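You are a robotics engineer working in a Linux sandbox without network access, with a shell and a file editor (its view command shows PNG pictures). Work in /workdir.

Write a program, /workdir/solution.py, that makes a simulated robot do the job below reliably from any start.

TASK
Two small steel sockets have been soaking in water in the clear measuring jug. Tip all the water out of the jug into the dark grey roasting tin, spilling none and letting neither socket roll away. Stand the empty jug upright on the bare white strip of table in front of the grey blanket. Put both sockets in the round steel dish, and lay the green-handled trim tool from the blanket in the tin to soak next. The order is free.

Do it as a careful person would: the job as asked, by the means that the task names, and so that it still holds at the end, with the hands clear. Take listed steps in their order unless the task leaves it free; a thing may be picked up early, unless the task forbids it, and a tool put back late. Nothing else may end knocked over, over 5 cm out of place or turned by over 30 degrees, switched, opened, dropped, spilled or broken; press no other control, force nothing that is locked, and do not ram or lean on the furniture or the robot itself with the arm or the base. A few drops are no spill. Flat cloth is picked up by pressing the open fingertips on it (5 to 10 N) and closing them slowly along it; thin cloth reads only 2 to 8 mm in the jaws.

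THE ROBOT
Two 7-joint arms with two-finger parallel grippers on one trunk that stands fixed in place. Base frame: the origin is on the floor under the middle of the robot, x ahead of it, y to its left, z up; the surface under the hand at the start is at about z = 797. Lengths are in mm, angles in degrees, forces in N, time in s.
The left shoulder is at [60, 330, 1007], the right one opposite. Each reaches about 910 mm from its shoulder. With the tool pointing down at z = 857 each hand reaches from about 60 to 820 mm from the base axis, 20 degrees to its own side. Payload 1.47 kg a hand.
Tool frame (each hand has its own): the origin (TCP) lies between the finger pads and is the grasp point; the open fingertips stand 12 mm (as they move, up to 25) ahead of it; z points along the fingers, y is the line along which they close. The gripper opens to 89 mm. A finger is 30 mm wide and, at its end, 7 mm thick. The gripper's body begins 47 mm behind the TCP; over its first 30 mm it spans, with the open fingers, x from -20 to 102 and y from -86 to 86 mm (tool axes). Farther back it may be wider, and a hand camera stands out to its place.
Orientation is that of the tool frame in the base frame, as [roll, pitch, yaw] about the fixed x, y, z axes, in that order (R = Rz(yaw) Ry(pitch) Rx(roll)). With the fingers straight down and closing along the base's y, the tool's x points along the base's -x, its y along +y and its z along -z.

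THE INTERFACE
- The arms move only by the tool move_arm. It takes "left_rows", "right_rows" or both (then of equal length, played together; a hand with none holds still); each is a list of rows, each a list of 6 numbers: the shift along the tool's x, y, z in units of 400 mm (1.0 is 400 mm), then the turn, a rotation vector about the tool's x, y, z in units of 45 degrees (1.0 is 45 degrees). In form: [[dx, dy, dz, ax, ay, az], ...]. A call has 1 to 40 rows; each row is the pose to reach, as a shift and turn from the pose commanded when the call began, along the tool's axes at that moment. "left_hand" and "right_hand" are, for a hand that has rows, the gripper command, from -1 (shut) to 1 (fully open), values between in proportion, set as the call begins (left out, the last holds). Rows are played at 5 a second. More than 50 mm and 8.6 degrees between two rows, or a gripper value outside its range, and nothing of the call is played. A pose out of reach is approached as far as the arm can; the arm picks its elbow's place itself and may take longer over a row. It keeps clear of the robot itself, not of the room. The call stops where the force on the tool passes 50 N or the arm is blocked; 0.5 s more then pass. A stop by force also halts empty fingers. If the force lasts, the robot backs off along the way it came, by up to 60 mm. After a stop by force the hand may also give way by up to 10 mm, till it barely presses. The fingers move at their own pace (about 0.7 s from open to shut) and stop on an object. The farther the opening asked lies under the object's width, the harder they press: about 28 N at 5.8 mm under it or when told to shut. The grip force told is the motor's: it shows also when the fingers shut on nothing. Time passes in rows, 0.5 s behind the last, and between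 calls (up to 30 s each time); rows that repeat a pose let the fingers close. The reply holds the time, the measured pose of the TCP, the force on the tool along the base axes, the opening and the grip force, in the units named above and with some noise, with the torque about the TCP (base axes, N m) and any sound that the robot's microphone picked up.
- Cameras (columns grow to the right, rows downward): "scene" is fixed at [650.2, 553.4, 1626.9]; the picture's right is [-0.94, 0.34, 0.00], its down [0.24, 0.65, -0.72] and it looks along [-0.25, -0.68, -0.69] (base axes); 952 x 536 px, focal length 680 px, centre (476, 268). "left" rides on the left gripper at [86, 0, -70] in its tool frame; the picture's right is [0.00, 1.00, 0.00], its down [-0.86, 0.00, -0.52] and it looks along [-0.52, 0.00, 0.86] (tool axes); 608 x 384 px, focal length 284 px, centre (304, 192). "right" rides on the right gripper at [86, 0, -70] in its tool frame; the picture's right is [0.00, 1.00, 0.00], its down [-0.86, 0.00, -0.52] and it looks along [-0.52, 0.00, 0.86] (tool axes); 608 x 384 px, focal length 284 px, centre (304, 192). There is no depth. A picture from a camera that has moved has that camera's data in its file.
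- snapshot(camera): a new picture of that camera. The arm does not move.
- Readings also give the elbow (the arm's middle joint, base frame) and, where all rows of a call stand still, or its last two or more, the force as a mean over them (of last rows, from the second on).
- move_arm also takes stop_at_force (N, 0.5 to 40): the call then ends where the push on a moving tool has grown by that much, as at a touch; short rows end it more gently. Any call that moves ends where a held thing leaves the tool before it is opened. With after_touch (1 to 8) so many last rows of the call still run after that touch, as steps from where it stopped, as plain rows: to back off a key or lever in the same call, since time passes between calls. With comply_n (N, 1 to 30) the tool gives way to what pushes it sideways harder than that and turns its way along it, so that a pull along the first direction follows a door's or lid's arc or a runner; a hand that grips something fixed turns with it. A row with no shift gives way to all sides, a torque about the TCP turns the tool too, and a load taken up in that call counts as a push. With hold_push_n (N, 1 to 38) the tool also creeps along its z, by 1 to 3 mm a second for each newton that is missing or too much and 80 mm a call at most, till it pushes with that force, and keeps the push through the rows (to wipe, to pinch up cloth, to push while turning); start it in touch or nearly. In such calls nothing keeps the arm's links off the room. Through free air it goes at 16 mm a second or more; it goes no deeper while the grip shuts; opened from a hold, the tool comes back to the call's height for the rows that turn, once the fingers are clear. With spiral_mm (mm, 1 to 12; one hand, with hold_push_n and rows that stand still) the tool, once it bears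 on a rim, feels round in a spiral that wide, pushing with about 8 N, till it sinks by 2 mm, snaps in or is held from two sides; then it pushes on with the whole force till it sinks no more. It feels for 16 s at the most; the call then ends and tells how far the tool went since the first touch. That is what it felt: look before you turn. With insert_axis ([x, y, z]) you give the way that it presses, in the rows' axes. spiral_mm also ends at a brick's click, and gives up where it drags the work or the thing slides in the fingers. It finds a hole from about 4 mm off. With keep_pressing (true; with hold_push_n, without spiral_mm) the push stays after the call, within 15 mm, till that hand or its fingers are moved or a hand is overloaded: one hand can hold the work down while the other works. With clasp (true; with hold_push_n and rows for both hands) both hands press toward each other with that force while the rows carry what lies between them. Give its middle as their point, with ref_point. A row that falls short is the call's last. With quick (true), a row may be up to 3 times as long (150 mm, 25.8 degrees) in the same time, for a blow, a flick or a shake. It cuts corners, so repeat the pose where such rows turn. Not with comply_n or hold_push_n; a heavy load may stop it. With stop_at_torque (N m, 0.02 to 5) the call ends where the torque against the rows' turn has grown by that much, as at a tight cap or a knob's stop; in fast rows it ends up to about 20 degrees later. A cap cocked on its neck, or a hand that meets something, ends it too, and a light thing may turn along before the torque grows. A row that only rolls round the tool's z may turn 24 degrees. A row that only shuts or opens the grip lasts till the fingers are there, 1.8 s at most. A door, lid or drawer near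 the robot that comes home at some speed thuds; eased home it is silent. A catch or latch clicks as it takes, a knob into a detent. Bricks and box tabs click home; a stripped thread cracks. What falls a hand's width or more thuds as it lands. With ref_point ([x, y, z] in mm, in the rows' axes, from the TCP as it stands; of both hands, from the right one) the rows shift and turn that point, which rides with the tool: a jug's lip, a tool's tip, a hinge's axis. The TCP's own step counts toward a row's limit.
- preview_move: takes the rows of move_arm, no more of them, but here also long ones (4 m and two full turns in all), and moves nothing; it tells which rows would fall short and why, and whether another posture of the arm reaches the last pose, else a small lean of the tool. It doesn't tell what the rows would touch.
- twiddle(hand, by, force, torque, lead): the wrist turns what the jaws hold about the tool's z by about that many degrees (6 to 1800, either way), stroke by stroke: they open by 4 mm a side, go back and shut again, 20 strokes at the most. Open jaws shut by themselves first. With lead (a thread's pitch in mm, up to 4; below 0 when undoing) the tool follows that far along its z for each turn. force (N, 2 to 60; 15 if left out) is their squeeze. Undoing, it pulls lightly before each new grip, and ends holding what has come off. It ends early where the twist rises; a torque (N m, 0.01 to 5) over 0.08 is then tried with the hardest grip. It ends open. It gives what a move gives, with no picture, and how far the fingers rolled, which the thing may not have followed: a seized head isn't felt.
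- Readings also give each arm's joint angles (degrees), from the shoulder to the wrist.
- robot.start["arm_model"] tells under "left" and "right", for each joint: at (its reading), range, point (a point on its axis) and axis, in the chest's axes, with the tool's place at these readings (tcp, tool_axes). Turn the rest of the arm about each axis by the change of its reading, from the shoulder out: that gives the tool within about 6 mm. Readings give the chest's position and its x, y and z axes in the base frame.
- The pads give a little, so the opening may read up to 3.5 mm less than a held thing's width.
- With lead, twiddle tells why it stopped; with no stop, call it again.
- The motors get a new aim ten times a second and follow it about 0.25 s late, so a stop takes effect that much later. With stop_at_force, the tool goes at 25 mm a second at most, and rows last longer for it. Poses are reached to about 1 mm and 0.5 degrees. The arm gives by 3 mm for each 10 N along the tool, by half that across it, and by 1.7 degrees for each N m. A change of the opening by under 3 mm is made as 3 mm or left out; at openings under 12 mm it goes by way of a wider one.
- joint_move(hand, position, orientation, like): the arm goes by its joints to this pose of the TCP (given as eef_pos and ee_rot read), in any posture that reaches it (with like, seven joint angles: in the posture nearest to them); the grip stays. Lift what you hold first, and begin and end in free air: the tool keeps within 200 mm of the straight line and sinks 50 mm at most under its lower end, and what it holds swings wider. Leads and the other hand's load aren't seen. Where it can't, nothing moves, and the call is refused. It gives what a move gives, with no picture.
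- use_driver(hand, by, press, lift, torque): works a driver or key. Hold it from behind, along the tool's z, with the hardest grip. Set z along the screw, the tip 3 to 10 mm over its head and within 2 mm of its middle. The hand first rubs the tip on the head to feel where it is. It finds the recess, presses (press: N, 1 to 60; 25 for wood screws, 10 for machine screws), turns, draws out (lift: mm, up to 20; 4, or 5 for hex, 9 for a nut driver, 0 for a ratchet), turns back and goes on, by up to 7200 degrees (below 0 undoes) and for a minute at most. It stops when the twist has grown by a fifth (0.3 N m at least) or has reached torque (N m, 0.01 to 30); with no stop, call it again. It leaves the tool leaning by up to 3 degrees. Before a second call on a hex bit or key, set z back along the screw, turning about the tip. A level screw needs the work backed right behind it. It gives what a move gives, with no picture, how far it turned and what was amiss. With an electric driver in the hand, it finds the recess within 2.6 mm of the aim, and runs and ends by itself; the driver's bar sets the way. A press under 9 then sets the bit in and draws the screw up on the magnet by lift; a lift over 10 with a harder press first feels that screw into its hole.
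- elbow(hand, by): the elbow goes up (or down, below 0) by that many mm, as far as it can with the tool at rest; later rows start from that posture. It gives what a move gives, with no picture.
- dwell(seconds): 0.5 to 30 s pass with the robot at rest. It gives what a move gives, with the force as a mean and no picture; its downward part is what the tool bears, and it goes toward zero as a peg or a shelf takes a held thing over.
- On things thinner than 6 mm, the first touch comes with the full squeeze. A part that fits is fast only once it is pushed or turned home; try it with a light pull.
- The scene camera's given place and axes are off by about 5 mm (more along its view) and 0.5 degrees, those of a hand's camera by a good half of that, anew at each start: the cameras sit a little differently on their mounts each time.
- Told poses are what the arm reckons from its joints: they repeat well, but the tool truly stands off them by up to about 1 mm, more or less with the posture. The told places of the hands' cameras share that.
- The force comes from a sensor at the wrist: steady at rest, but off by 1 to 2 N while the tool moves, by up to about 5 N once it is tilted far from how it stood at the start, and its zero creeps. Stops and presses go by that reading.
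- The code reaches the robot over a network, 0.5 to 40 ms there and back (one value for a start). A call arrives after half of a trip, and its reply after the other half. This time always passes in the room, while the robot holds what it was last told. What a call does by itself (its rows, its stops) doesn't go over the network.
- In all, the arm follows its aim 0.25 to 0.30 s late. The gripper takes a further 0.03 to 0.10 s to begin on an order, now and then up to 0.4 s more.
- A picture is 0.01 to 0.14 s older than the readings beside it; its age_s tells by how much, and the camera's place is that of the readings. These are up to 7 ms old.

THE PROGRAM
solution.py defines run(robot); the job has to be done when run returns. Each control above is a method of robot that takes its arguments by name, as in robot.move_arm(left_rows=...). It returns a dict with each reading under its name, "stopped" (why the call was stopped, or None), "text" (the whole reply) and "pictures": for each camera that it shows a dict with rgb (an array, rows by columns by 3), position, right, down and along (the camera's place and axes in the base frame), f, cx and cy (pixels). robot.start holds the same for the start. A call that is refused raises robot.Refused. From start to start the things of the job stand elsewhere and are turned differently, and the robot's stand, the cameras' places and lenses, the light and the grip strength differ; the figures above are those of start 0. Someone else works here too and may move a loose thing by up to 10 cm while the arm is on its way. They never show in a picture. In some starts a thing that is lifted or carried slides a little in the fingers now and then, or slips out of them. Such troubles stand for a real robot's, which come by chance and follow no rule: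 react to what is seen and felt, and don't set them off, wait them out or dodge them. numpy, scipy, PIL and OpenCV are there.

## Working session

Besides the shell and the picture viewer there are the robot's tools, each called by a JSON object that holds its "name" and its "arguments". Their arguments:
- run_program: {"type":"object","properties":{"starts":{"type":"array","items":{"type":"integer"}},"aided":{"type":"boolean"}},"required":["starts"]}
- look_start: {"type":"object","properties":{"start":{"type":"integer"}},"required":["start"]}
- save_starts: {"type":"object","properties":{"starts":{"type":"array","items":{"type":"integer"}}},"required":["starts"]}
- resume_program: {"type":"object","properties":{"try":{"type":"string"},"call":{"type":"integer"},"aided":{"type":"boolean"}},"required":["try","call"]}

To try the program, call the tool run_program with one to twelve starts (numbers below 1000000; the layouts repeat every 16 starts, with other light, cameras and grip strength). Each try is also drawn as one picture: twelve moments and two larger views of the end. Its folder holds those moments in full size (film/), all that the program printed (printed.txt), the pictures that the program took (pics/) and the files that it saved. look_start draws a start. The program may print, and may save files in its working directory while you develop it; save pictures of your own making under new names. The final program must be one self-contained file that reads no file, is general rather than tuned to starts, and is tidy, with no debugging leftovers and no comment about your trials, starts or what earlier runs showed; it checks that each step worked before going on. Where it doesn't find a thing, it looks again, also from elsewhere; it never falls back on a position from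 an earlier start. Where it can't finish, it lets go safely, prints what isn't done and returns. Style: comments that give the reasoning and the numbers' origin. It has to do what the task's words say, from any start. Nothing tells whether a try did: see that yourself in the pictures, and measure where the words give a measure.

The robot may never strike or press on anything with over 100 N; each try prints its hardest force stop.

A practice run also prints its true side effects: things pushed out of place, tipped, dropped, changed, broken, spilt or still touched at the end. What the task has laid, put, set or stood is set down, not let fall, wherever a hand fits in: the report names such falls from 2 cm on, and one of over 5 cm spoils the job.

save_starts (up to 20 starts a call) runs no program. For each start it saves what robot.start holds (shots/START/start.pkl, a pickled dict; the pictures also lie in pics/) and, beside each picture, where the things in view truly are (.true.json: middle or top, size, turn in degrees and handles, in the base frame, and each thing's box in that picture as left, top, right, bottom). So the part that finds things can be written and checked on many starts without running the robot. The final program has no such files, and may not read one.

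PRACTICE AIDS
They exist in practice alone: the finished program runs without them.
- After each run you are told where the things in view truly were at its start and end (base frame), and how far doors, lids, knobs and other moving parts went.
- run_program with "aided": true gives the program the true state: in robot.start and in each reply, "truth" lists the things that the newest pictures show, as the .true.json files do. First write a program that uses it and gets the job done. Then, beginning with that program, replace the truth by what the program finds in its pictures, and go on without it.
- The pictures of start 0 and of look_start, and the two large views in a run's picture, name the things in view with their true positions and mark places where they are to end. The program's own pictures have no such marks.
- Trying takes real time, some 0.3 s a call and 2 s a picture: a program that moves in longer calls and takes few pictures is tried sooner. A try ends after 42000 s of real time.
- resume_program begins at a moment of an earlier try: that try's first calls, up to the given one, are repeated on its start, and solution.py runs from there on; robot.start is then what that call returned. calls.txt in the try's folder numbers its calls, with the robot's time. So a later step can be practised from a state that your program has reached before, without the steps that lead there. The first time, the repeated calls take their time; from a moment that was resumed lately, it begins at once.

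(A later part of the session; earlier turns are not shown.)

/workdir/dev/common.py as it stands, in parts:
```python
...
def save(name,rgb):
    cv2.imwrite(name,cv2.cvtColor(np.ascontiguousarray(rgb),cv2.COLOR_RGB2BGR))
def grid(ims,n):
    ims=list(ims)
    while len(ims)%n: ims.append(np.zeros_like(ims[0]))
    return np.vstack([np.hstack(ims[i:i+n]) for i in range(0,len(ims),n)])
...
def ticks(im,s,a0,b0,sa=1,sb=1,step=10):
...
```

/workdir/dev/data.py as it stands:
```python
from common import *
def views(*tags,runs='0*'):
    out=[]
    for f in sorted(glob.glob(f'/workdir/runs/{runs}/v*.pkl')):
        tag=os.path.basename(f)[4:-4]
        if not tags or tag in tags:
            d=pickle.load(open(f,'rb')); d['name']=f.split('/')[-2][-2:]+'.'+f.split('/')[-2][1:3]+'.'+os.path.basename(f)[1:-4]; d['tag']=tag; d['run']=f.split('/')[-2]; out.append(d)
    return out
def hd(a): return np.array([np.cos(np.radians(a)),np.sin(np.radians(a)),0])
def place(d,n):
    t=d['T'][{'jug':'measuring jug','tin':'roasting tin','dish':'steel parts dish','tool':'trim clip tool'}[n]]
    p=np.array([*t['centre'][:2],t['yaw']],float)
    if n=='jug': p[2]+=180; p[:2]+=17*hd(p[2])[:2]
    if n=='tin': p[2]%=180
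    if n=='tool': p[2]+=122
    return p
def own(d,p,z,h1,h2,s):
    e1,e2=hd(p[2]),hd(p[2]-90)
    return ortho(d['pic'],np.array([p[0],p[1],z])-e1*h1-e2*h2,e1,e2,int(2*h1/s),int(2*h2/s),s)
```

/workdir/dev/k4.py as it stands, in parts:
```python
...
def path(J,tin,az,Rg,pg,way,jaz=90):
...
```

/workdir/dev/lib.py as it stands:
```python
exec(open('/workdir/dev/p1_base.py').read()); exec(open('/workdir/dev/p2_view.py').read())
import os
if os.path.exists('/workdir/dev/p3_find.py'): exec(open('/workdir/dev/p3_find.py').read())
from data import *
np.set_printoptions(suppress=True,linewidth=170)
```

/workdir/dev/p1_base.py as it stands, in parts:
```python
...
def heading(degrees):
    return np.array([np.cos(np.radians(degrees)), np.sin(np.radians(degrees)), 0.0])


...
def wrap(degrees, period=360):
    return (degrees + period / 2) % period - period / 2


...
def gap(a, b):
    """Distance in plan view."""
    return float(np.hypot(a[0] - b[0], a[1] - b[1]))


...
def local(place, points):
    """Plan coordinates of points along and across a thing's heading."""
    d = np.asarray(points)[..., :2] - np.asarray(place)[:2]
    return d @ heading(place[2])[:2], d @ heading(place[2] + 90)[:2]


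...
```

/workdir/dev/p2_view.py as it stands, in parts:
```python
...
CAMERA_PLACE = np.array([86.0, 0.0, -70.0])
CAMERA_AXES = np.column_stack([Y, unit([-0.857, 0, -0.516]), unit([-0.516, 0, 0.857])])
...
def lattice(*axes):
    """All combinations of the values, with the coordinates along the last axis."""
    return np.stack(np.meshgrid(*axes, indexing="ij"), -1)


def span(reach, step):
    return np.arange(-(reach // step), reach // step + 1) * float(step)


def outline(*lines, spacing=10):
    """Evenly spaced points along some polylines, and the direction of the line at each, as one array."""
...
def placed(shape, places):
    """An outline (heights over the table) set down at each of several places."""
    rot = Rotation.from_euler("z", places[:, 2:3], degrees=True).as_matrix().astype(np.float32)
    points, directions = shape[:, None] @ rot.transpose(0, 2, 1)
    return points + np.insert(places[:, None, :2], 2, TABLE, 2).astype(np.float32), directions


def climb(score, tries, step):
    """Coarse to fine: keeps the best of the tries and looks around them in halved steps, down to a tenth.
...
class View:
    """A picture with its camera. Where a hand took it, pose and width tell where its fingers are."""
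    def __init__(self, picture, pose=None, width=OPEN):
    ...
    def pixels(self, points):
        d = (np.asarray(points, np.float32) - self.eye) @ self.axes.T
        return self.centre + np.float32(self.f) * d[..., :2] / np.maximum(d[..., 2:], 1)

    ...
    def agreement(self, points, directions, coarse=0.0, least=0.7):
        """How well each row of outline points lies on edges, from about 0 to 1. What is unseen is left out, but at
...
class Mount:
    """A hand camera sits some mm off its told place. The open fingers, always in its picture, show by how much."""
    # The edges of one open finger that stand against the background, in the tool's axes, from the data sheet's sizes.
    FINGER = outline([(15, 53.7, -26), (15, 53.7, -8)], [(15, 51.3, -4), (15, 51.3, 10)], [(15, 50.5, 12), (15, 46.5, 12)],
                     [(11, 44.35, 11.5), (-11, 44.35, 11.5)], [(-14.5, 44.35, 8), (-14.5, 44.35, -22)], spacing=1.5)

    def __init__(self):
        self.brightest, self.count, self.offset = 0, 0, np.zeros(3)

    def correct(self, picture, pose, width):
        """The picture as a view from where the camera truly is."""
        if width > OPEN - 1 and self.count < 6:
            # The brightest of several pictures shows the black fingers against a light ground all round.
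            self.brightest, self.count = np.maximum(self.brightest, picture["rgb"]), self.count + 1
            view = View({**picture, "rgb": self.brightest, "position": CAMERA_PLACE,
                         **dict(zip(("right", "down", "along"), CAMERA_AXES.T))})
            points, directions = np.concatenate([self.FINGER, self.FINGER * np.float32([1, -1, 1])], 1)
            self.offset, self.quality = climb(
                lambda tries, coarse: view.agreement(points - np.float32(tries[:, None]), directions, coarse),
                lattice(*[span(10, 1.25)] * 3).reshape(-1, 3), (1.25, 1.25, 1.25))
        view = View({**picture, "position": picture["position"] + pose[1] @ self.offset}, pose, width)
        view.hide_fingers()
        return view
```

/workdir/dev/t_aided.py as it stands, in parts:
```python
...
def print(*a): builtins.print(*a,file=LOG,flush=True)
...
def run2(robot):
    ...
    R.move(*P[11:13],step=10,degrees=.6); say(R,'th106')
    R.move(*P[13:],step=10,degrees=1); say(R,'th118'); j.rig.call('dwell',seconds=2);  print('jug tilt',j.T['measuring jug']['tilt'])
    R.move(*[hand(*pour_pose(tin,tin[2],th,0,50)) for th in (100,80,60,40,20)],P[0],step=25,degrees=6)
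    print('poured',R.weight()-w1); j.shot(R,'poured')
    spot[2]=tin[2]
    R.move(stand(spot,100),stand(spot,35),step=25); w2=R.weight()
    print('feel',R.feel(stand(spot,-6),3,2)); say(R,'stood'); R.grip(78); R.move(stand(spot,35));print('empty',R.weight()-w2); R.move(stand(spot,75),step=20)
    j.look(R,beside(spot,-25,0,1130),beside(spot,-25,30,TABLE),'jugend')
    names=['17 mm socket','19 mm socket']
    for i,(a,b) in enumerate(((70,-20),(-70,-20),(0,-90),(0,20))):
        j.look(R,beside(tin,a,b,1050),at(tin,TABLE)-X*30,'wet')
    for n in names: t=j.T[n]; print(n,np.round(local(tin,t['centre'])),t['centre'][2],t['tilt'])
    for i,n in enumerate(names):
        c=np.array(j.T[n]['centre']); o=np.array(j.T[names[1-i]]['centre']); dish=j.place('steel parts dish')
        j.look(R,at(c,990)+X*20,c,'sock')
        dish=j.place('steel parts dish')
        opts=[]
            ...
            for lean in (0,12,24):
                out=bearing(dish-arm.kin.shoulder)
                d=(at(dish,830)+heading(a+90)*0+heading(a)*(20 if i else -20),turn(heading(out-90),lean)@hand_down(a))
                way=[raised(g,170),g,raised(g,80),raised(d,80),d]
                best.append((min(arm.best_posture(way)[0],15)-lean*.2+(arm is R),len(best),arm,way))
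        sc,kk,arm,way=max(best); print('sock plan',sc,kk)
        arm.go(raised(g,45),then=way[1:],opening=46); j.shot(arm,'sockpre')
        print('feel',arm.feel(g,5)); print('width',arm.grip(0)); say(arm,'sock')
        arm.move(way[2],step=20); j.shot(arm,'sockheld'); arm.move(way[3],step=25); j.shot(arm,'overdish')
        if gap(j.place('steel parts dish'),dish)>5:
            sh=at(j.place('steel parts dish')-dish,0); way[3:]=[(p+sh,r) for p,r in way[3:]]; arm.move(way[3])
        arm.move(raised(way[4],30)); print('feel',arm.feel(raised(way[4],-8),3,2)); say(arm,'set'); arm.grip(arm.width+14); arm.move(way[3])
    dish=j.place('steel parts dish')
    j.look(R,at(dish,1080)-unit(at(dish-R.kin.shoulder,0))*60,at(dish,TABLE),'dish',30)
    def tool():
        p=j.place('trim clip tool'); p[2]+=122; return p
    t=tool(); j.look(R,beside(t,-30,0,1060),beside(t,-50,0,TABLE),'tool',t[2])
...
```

View /workdir/dev/a.png

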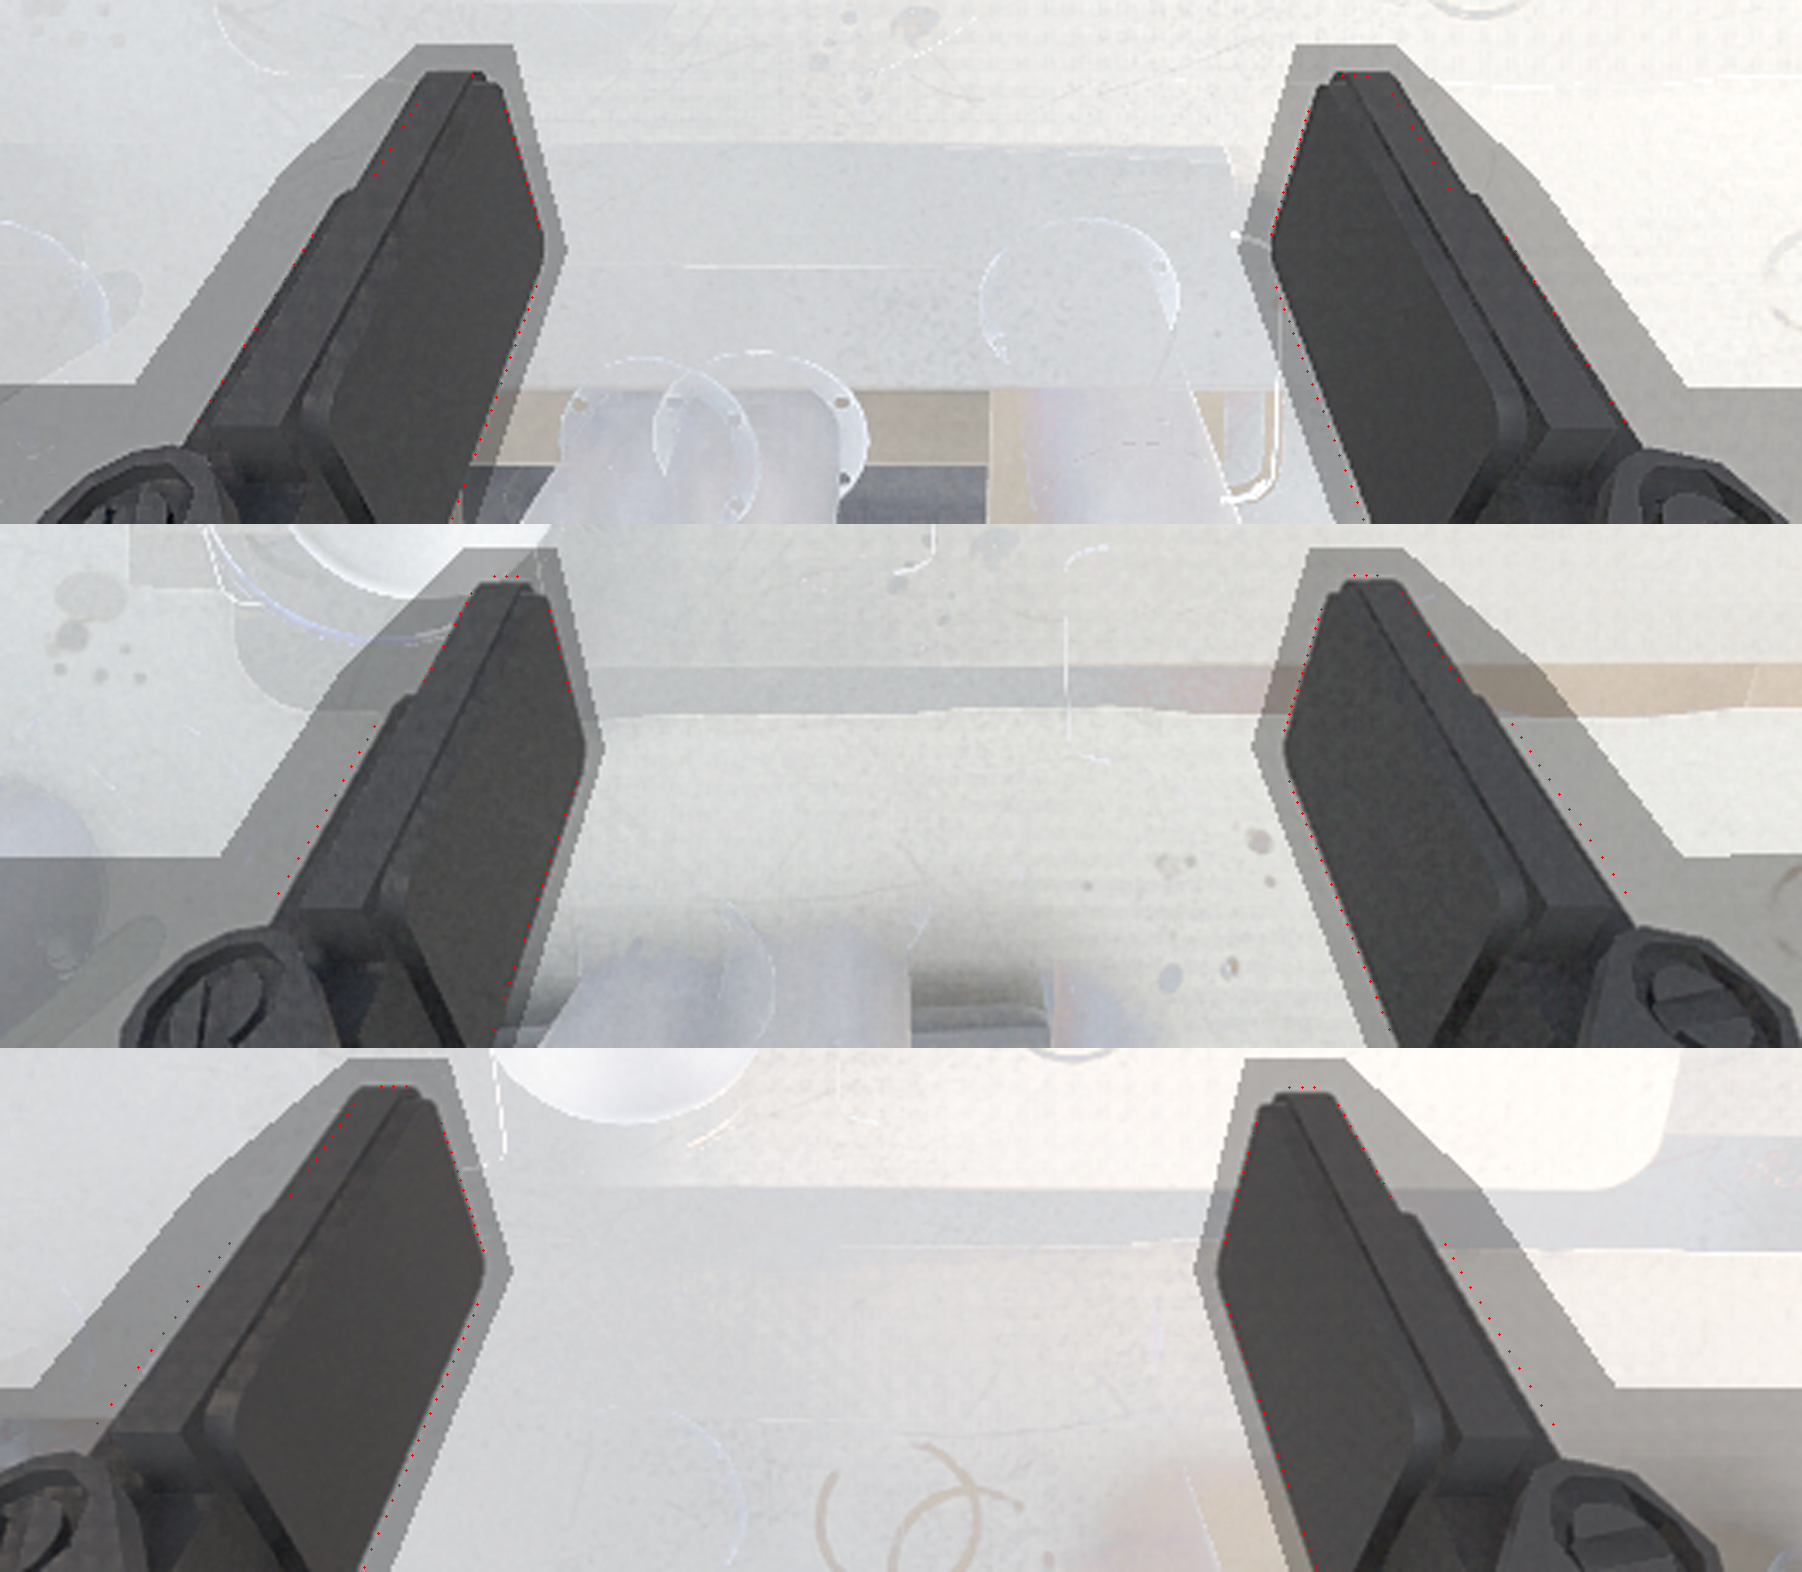

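```bash
cd /workdir/dev; cat > p3_find.py <<'EOF'
# ---------------------------------------------------------------------------------------------- the things
# Sizes were measured on the things themselves. Outlines are in each thing's own axes, heights over the table.

def circle(radius, height, start=0, end=360):
    return [radius * heading(a) + Z * height for a in np.linspace(start, end, 49)]


def rounded_box(half, corner, height):
    line = [np.sign(heading(quarter + 45)) * [half[0] - corner, half[1] - corner, 0] + p
            for quarter in (0, 90, 180, 270) for p in circle(corner, height, quarter, quarter + 90)]
    return line + line[:1]


TIN = outline(rounded_box((144, 97), 30, 49), rounded_box((135, 89), 24, 49), spacing=20)
DISH = outline(circle(74, 45), circle(57, 15), spacing=14)
SPOUT = [(42.4, -42.4, 145), (60, -19, 145), (68, -7, 145), (70, 0, 145), (68, 7, 145), (60, 19, 145), (42.4, 42.4, 145)]
JUG = np.concatenate([outline(circle(60, 145, 45, 315), SPOUT, spacing=10), outline(circle(50, 3), spacing=16),
                      outline(*[[(-63, y, 126), (-98, y, 124)] for y in (-10, 10)], spacing=6)], 1)


def locate(view, shape, centre, reach, headings, least=0.7):
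    """The place within reach of the centre where the outline fits best, and how well it does."""
    tries = lattice(centre[0] + span(reach[0], 5), centre[1] + span(reach[1], 5), headings).reshape(-1, 3)
    step = headings[1] - headings[0] if len(headings) > 1 else 0
    return climb(lambda places, coarse: view.agreement(*placed(shape, places), coarse, least), tries, (5, 5, step))

EOF
cat >> lib.py <<'EOF'
_M={}
def mkview(d):
    hand='left' if 'hand' in d and d['hand']=='left' else 'right'
    if d['run'] not in _M:
        M=Mount()
        for e in views('tinwide','blanket','jugwide','tin','strip','jug',runs=d['run']): M.correct(e['pic'],e['pose'],e['width'])
        M.count=99; _M[d['run']]=M
    return _M[d['run']].correct(d['pic'],d['pose'],d['width'])
def draw(v,shape,pl,col=(255,0,0),im=None):
    im=v.rgb.astype(np.uint8).copy() if im is None else im
    for uv in v.pixels(placed(shape,np.array([pl]))[0][0]): cv2.circle(im,tuple(np.round(uv).astype(int).tolist()),1,col,-1)
    return im
EOF
python - <<'EOF'
from lib import *
ims=[]
for tag,n,z,h in (('tin','tin',846,(180,110)),('dish','dish',842,(90,90)),('dish','dish',812,(90,90)),('jug','jug',942,(110,90))):
    acc=[]
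    for d in views(tag):
        v=mkview(d); d['pic']['position']=v.eye
        p=place(d,n)
        if n=='dish': p[2]=90
        acc.append(own(d,p,z,*h,.4))
    m=np.mean(acc,0); m=np.clip((m-m.min())/(m.max()-m.min()),0,1)**.7*255; m=m.astype(np.uint8)
    for q in {'tin':TIN,'dish':DISH,'jug':JUG}[n][0]:
        if abs(q[2]+797-z)<25: cv2.circle(m,(int((q[0]+h[0])/.4),int((h[1]-q[1])/.4)),1,(255,0,0),-1)
    c=np.zeros((550,900,3),np.uint8); c[:m.shape[0],:m.shape[1]]=m; ims.append(c)
save('a.png',grid(ims,2))
EOF
```

```text
(no output)
```

View /workdir/dev/a.png

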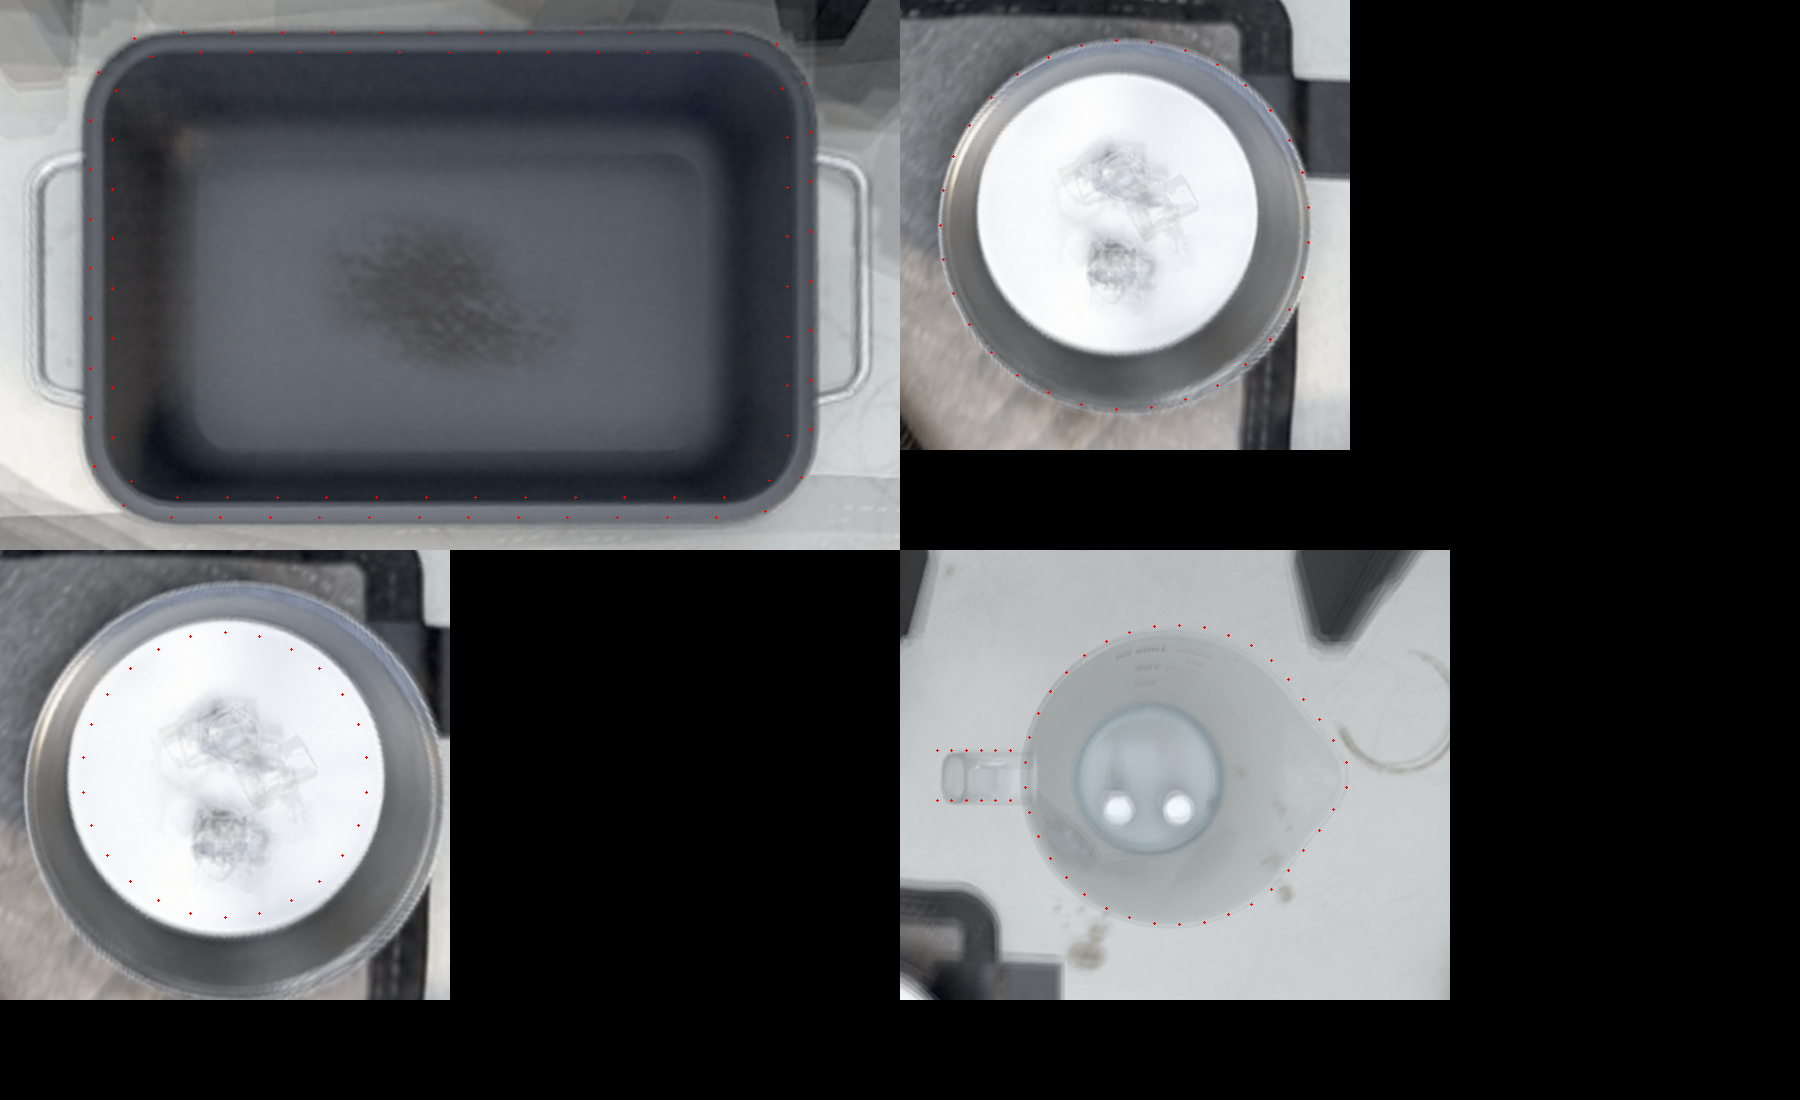

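```bash
cd /workdir/dev; cat > c2.py <<'EOF'
from lib import *
# finger geometry
F=[]
for r in sorted(glob.glob('../runs/00[89]*'))[:1]+sorted(glob.glob('../runs/009*')):
    V=views('tinwide','blanket','jugwide','tin','strip','jug',runs=os.path.basename(r))
    m=np.max([d['pic']['rgb'] for d in V],0); M=Mount()
    for d in V: M.correct(d['pic'],d['pose'],d['width'])
    F.append((View({**V[0]['pic'],'rgb':m,'position':CAMERA_PLACE,**dict(zip(("right", "down", "along"), CAMERA_AXES.T))}),M.offset))
def fin(g): 
    s=outline([(15,g[0],-26),(15,g[1],-8)],[(15,g[2],-4),(15,g[3],10)],[(15,50.5,12),(15,46.5,12)],[(11,44.35,g[4]),(-11,44.35,g[4])],[(g[5],44.35,8),(g[5],44.35,-22)],spacing=1.5)
    return np.concatenate([s,s*np.float32([1,-1,1])],1)
def tot(g,pr=False):
    p,d=fin(g); S=[climb(lambda t,c:v.agreement(p-np.float32(t[:,None]),d,c),o+lattice(*[span(2.5,1.25)]*3).reshape(-1,3),(1.25,)*3) for v,o in F]
    if pr: print(np.array([np.r_[a,b] for a,b in S]).round(2),np.mean([a for a,b in S],0))
    return -np.mean([b for a,b in S])
r=minimize(tot,[52.8,52.8,51.3,51.3,11.5,-14.5],method='Powell',options=dict(maxiter=2,xtol=.05),bounds=[(52,54.5),(52,54.5),(50,52.5),(50,52.5),(10,13),(-16,-13)]); print(r.x.round(2),r.fun); tot(r.x,True)
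EOF
python c2.py
```

```text
[ 52.62  52.54  51.67  51.57  12.29 -14.53] -0.9436397949854533
[[ 3.59  1.17  2.73  0.94]
 [ 0.47 -3.28  3.59  0.94]
 [ 0.47 -1.17  4.53  0.95]
 [-0.55  0.31 -3.36  0.96]
 [ 2.5  -4.45  0.16  0.91]
 [ 0.94 -2.89  2.19  0.95]
 [-2.58  5.55  3.52  0.94]
 [-3.59 -1.8   4.3   0.96]
 [-5.62 -1.88  4.06  0.94]] [-0.48611111 -0.9375      2.41319444]
```

```bash
cd /workdir/dev; python - <<'EOF'
import re
s=open('p2_view.py').read()
a=s.index("    FINGER = outline("); b=s.index("    def __init__(self):\n        self.brightest")
s=s[:a]+'''    FINGER = outline([(15, 52.6, -26), (15, 52.6, -8)], [(15, 51.6, -4), (15, 51.6, 10)], [(15, 50.5, 12), (15, 46.5, 12)],
                     [(11, 44.35, 12.3), (-11, 44.35, 12.3)], [(-14.5, 44.35, 8), (-14.5, 44.35, -22)], spacing=1.5)

'''+s[b:]
open('p2_view.py','w').write(s)
EOF
cat > c3.py <<'EOF'
from lib import *
def fitshape(name,tags,make,g0,scale):
    D=[d for d in views(*tags,runs='009*') if d['tag']!='x']; V=[mkview(d) for d in D]
    ok=[i for i,d in enumerate(D)]
    def tot(g):
        sh=make(g); sc=[]
        for d,v in zip(D,V):
            pl=place(d,name); T=pl+lattice(span(3,1),span(3,1),[-.5,0,.5] if name!='dish' else [0]).reshape(-1,3)
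            sc.append(v.agreement(*placed(sh,T)).max())
        return -np.mean(sc)
    g0=np.array(g0,float)
    r=minimize(tot,g0,method='Nelder-Mead',options=dict(initial_simplex=np.vstack([g0,g0+np.diag(scale)]),maxfev=160,xatol=.1,fatol=1e-3)); print(name,r.x.round(1),r.fun,flush=True)
fitshape('tin',('tinwide','tin','wet','tinend'),lambda g:outline(rounded_box(g[:2],g[2],g[3]),spacing=20),[145,97,32,51],[1,1,3,3])
fitshape('tin',('tinwide','tin','wet','tinend'),lambda g:outline(rounded_box(g[:2],g[2],g[3]),spacing=20),[137,89,25,51],[1,1,3,3])
fitshape('dish',('blanket','dish','overdish'),lambda g:outline(circle(*g),spacing=10),[74,45],[1,3])
fitshape('dish',('blanket','dish','overdish'),lambda g:outline(circle(*g),spacing=10),[63,15],[1,3])
fitshape('jug',('jugwide','jug','jugpre','jugend'),lambda g:outline(circle(g[0],g[1],45,315),spacing=10),[59.5,145],[1,3])
fitshape('jug',('jugwide','jug','jugpre','jugend'),lambda g:outline(circle(g[0],g[1]),spacing=10),[50,3],[1,3])
EOF
time python c3.py
```

```text
tin [145.4  98.4  37.9  50.5] -0.8327311873435974
tin [138.1  90.4  29.5  49.2] -0.8168847560882568
dish [74.6 42.7] -0.6486074328422546
dish [63.5 13.1] -0.8249668478965759
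jug [ 60.5 142.2] -0.6256829500198364
jug [49.7 -2. ] -0.6199076175689697
real	0m11.243s
user	0m10.900s
sys	0m0.620s
```

```bash
cd /workdir/dev; python - <<'EOF'
s=open('p2_view.py').read()
a=s.index("    # The edges of one open finger"); b=s.index("    def __init__(self):\n        self.brightest")
s=s[:a]+'''    # The measured edges of one open finger that stand against the background, in the tool's axes.
    FINGER = outline([(15, 52.6, -28), (15, 52.6, -10)], [(15, 51.6, -6), (15, 51.6, 8)], [(15, 50.5, 9.7), (15, 46.5, 9.7)],
                     [(11, 44.35, 10), (-11, 44.35, 10)], [(-14.5, 44.35, 6), (-14.5, 44.35, -24)], spacing=1.5)

'''+s[b:]
open('p2_view.py','w').write(s)
EOF
python c3.py
```

```text
tin [148.4 100.5  38.1  48.1] -0.8538495302200317
tin [138.7  90.8  29.6  50.5] -0.814827561378479
dish [74.5 45.1] -0.64459627866745
dish [63.2 16.4] -0.8248842358589172
jug [ 60.2 145.2] -0.6233256459236145
jug [49.5  1.3] -0.6197623014450073
```

```bash
cd /workdir/dev; python - <<'EOF'
s=open('p3_find.py').read()
s=s.replace("rounded_box((144, 97), 30, 49), rounded_box((135, 89), 24, 49)","rounded_box((147.5, 99.7), 38, 49), rounded_box((138.7, 90.8), 30, 50.5)")
s=s.replace("circle(74, 45), circle(57, 15)","circle(74.5, 45), circle(63.2, 16)").replace("circle(50, 3)","circle(49.5, 1.5)")
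open('p3_find.py','w').write(s)
EOF
cat > c4.py <<'EOF'
from lib import *
import time,sys
def test(name,tags,shape,H,reach,least=.7):
    for tag in tags:
        o=[];t=time.time()
        for d in views(tag,runs='009*'):
            v=mkview(d); pl=place(d,name); c=v.eye+v.axes[2]*(797-v.eye[2])/v.axes[2,2]
            p,sc=locate(v,shape,c,reach,H,least); e=p-pl; e[2]=wrap(e[2],180 if name=='tin' else 360) if name!='dish' else 0
            o.append(f'{e[0]:.0f},{e[1]:.0f},{e[2]:.0f}:{sc:.2f}' if gap(p,pl)<15 else f'[X {sc:.2f}]')
        print(name,tag,'%.1fs'%((time.time()-t)/len(o)),' '.join(o),flush=True)
test('tin',('tinwide','blanket','jugwide','tin','strip','prepour','poured','tinend','dish'),TIN,np.arange(0,180,5),(200,300))
test('dish',('blanket','jugwide','tinwide','dish','overdish','tool','strip'),DISH,[0],(200,300))
test('jug',('jugwide','jug','jugpre','jugat','jugend','tinwide','strip','blanket'),JUG,np.arange(0,360,20),(200,300))
EOF
python c4.py
```

```text
tin tinwide 1.7s -2,-0,-0:0.85 1,-0,0:0.81 1,-1,0:0.83 -1,-3,-0:0.77 2,1,-1:0.82 -1,2,-0:0.81 -2,-0,1:0.86 1,-2,0:0.84
tin blanket 1.5s [X 0.29] 0,0,0:0.49 [X 0.29] [X 0.30] [X 0.28] [X 0.32] [X 0.28] [X 0.31]
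tin jugwide 1.5s [X 0.31] -0,-1,0:0.77 0,-1,-0:0.73 1,-3,-0:0.77 [X 0.35] [X 0.30] -4,8,1:0.52 [X 0.26]
tin tin 1.4s -1,-0,-0:0.87 0,0,0:0.86 1,-0,0:0.89 -1,-1,-0:0.87 0,1,-1:0.88 -1,1,-0:0.88 -1,0,1:0.87 1,-3,0:0.85
tin strip 1.4s [X 0.61] [X 0.60] [X 0.54] [X 0.53] [X 0.56] [X 0.42] 4,-14,1:0.56 [X 0.45]
tin prepour 1.4s 0,-1,-0:0.70 -0,-1,0:0.70 1,-1,0:0.70 -1,-1,0:0.66 1,-0,-1:0.69 1,0,-0:0.68 -1,0,1:0.70 1,-3,0:0.69
tin poured 1.4s 0,-2,-0:0.64 0,-1,0:0.70 1,-0,0:0.71 -1,-1,0:0.68 0,-0,-0:0.62 0,0,-0:0.58 -1,-0,1:0.67 1,-3,0:0.51
tin tinend 1.4s -0,0,0:0.85 1,-0,0:0.86 -1,-2,-0:0.84 0,0,-1:0.86 -1,1,-0:0.85 -1,-0,1:0.87 2,-2,0:0.80
tin dish 1.4s [X 0.27] [X 0.27] [X 0.27] [X 0.30] [X 0.31] [X 0.30] [X 0.29]
dish blanket 0.0s -1,-1,0:0.68 -1,1,0:0.79 0,-1,0:0.77 -3,-3,0:0.75 1,-1,0:0.66 -1,2,0:0.75 -3,-1,0:0.76 1,-1,0:0.77
dish jugwide 0.0s -4,-1,0:0.71 [X 0.26] [X 0.27] [X 0.29] -1,-0,0:0.76 [X 0.33] [X 0.26] [X 0.24]
dish tinwide 0.1s [X 0.26] [X 0.25] [X 0.28] [X 0.23] [X 0.29] [X 0.26] [X 0.30] [X 0.26]
dish dish 0.1s -1,-1,0:0.82 0,-1,0:0.78 -1,-1,0:0.81 -1,-0,0:0.80 -2,1,0:0.81 -2,-0,0:0.82 -0,-0,0:0.77
dish overdish 0.1s 1,1,0:0.73 1,1,0:0.74 3,3,0:0.38 -0,-0,0:0.72 -1,-0,0:0.79 4,5,0:0.69 -0,-0,0:0.76 -0,0,0:0.74 -1,0,0:0.78 2,-5,0:0.64 -3,-2,0:0.70 -1,0,0:0.79 -0,-1,0:0.80 1,-1,0:0.80
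dish tool 0.1s -1,-1,0:0.52 1,-2,0:0.55 -1,-3,0:0.68 1,2,0:0.57 -1,3,0:0.46 -2,-2,0:0.56 1,-3,0:0.50
dish strip 0.0s [X 0.25] [X 0.25] [X 0.25] [X 0.26] [X 0.28] [X 0.31] [X 0.25] [X 0.30]
jug jugwide 0.6s -0,-2,-1:0.56 -0,-3,1:0.48 1,-3,-1:0.56 -1,-4,-2:0.46 1,-2,-4:0.56 -1,-1,-2:0.62 -1,-2,-1:0.57 2,-4,-1:0.57
jug jug 0.6s 0,-2,-2:0.53 0,-3,1:0.51 0,-3,-1:0.53 -1,-2,-1:0.55 0,-2,-1:0.57 -1,-2,-1:0.55 -1,-1,-1:0.57 3,-3,0:0.51
jug jugpre 0.6s -2,-1,-105:0.40 -2,0,-2:0.45 -2,0,-2:0.43 -1,-2,-4:0.38 -3,-0,-105:0.42 -3,2,-116:0.44 -2,1,-2:0.42 -1,-0,-2:0.47
jug jugat 0.6s -7,2,-5:0.30 -6,3,-5:0.35 -5,4,-15:0.30 -4,0,-10:0.27 -4,3,-8:0.32 -4,4,-4:0.31 -3,-3,-10:0.28 -3,2,-11:0.32
jug jugend 0.6s -0,-4,0:0.58 -0,-3,0:0.55 0,-3,-1:0.58 -1,-3,1:0.54 -0,-3,2:0.61 -1,-1,-1:0.55 1,-2,-2:0.60 -1,-5,1:0.48
jug tinwide 0.6s [X 0.28] [X 0.24] [X 0.26] [X 0.30] [X 0.31] [X 0.29] [X 0.26] [X 0.29]
jug strip 0.6s [X 0.25] [X 0.24] [X 0.26] [X 0.24] [X 0.27] [X 0.26] [X 0.28] [X 0.25]
jug blanket 0.6s [X 0.32] [X 0.30] [X 0.30] [X 0.28] [X 0.28] [X 0.29] [X 0.27] [X 0.30]
```

```bash
cd /workdir/dev; python - <<'EOF'
from lib import *
ims=[]
for tag in ('blanket','tool','toolpre'):
    acc=[]
    for d in views(tag,runs='009*'):
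        v=mkview(d); d['pic']['position']=v.eye
        acc.append(own(d,place(d,'tool'),818,140,40,.2))
    m=np.mean(acc,0).astype(np.uint8); ims.append(ticks(m,.2,-140,40,1,-1))
save('a.png',grid(ims,1)); print(d['T']['trim clip tool'])
rows=[]
for r in ['008_start16','008_start18']+['009_start%d'%i for i in range(17,25)]:
    for d in views('wet',runs=r):
        v=mkview(d); d['pic']['position']=v.eye; p=place(d,'tin')
        m=own(d,p,815,140,92,.65); m=np.clip(m*1.5,0,255).astype(np.uint8)
        for n in ('17 mm socket','19 mm socket'):
            a,b=local(p,d['T'][n]['centre']); cv2.circle(m,(int((a+140)/.65),int((92-b)/.65)),40,(255,0,0),1)
        cv2.putText(m,d['name'],(5,20),0,.6,(255,255,0),1); rows.append(m)
save('b.png',grid(rows[:20],4)); save('c.png',grid(rows[20:],4))
EOF
```

```text
{'name': 'trim clip tool', 'centre': [736.0, -152.0, 813.0], 'size': [146.0, 222.0, 30.0], 'yaw': -90.0, 'tilt': 2, 'foot_top_z': [794.0, 832.0]}
```

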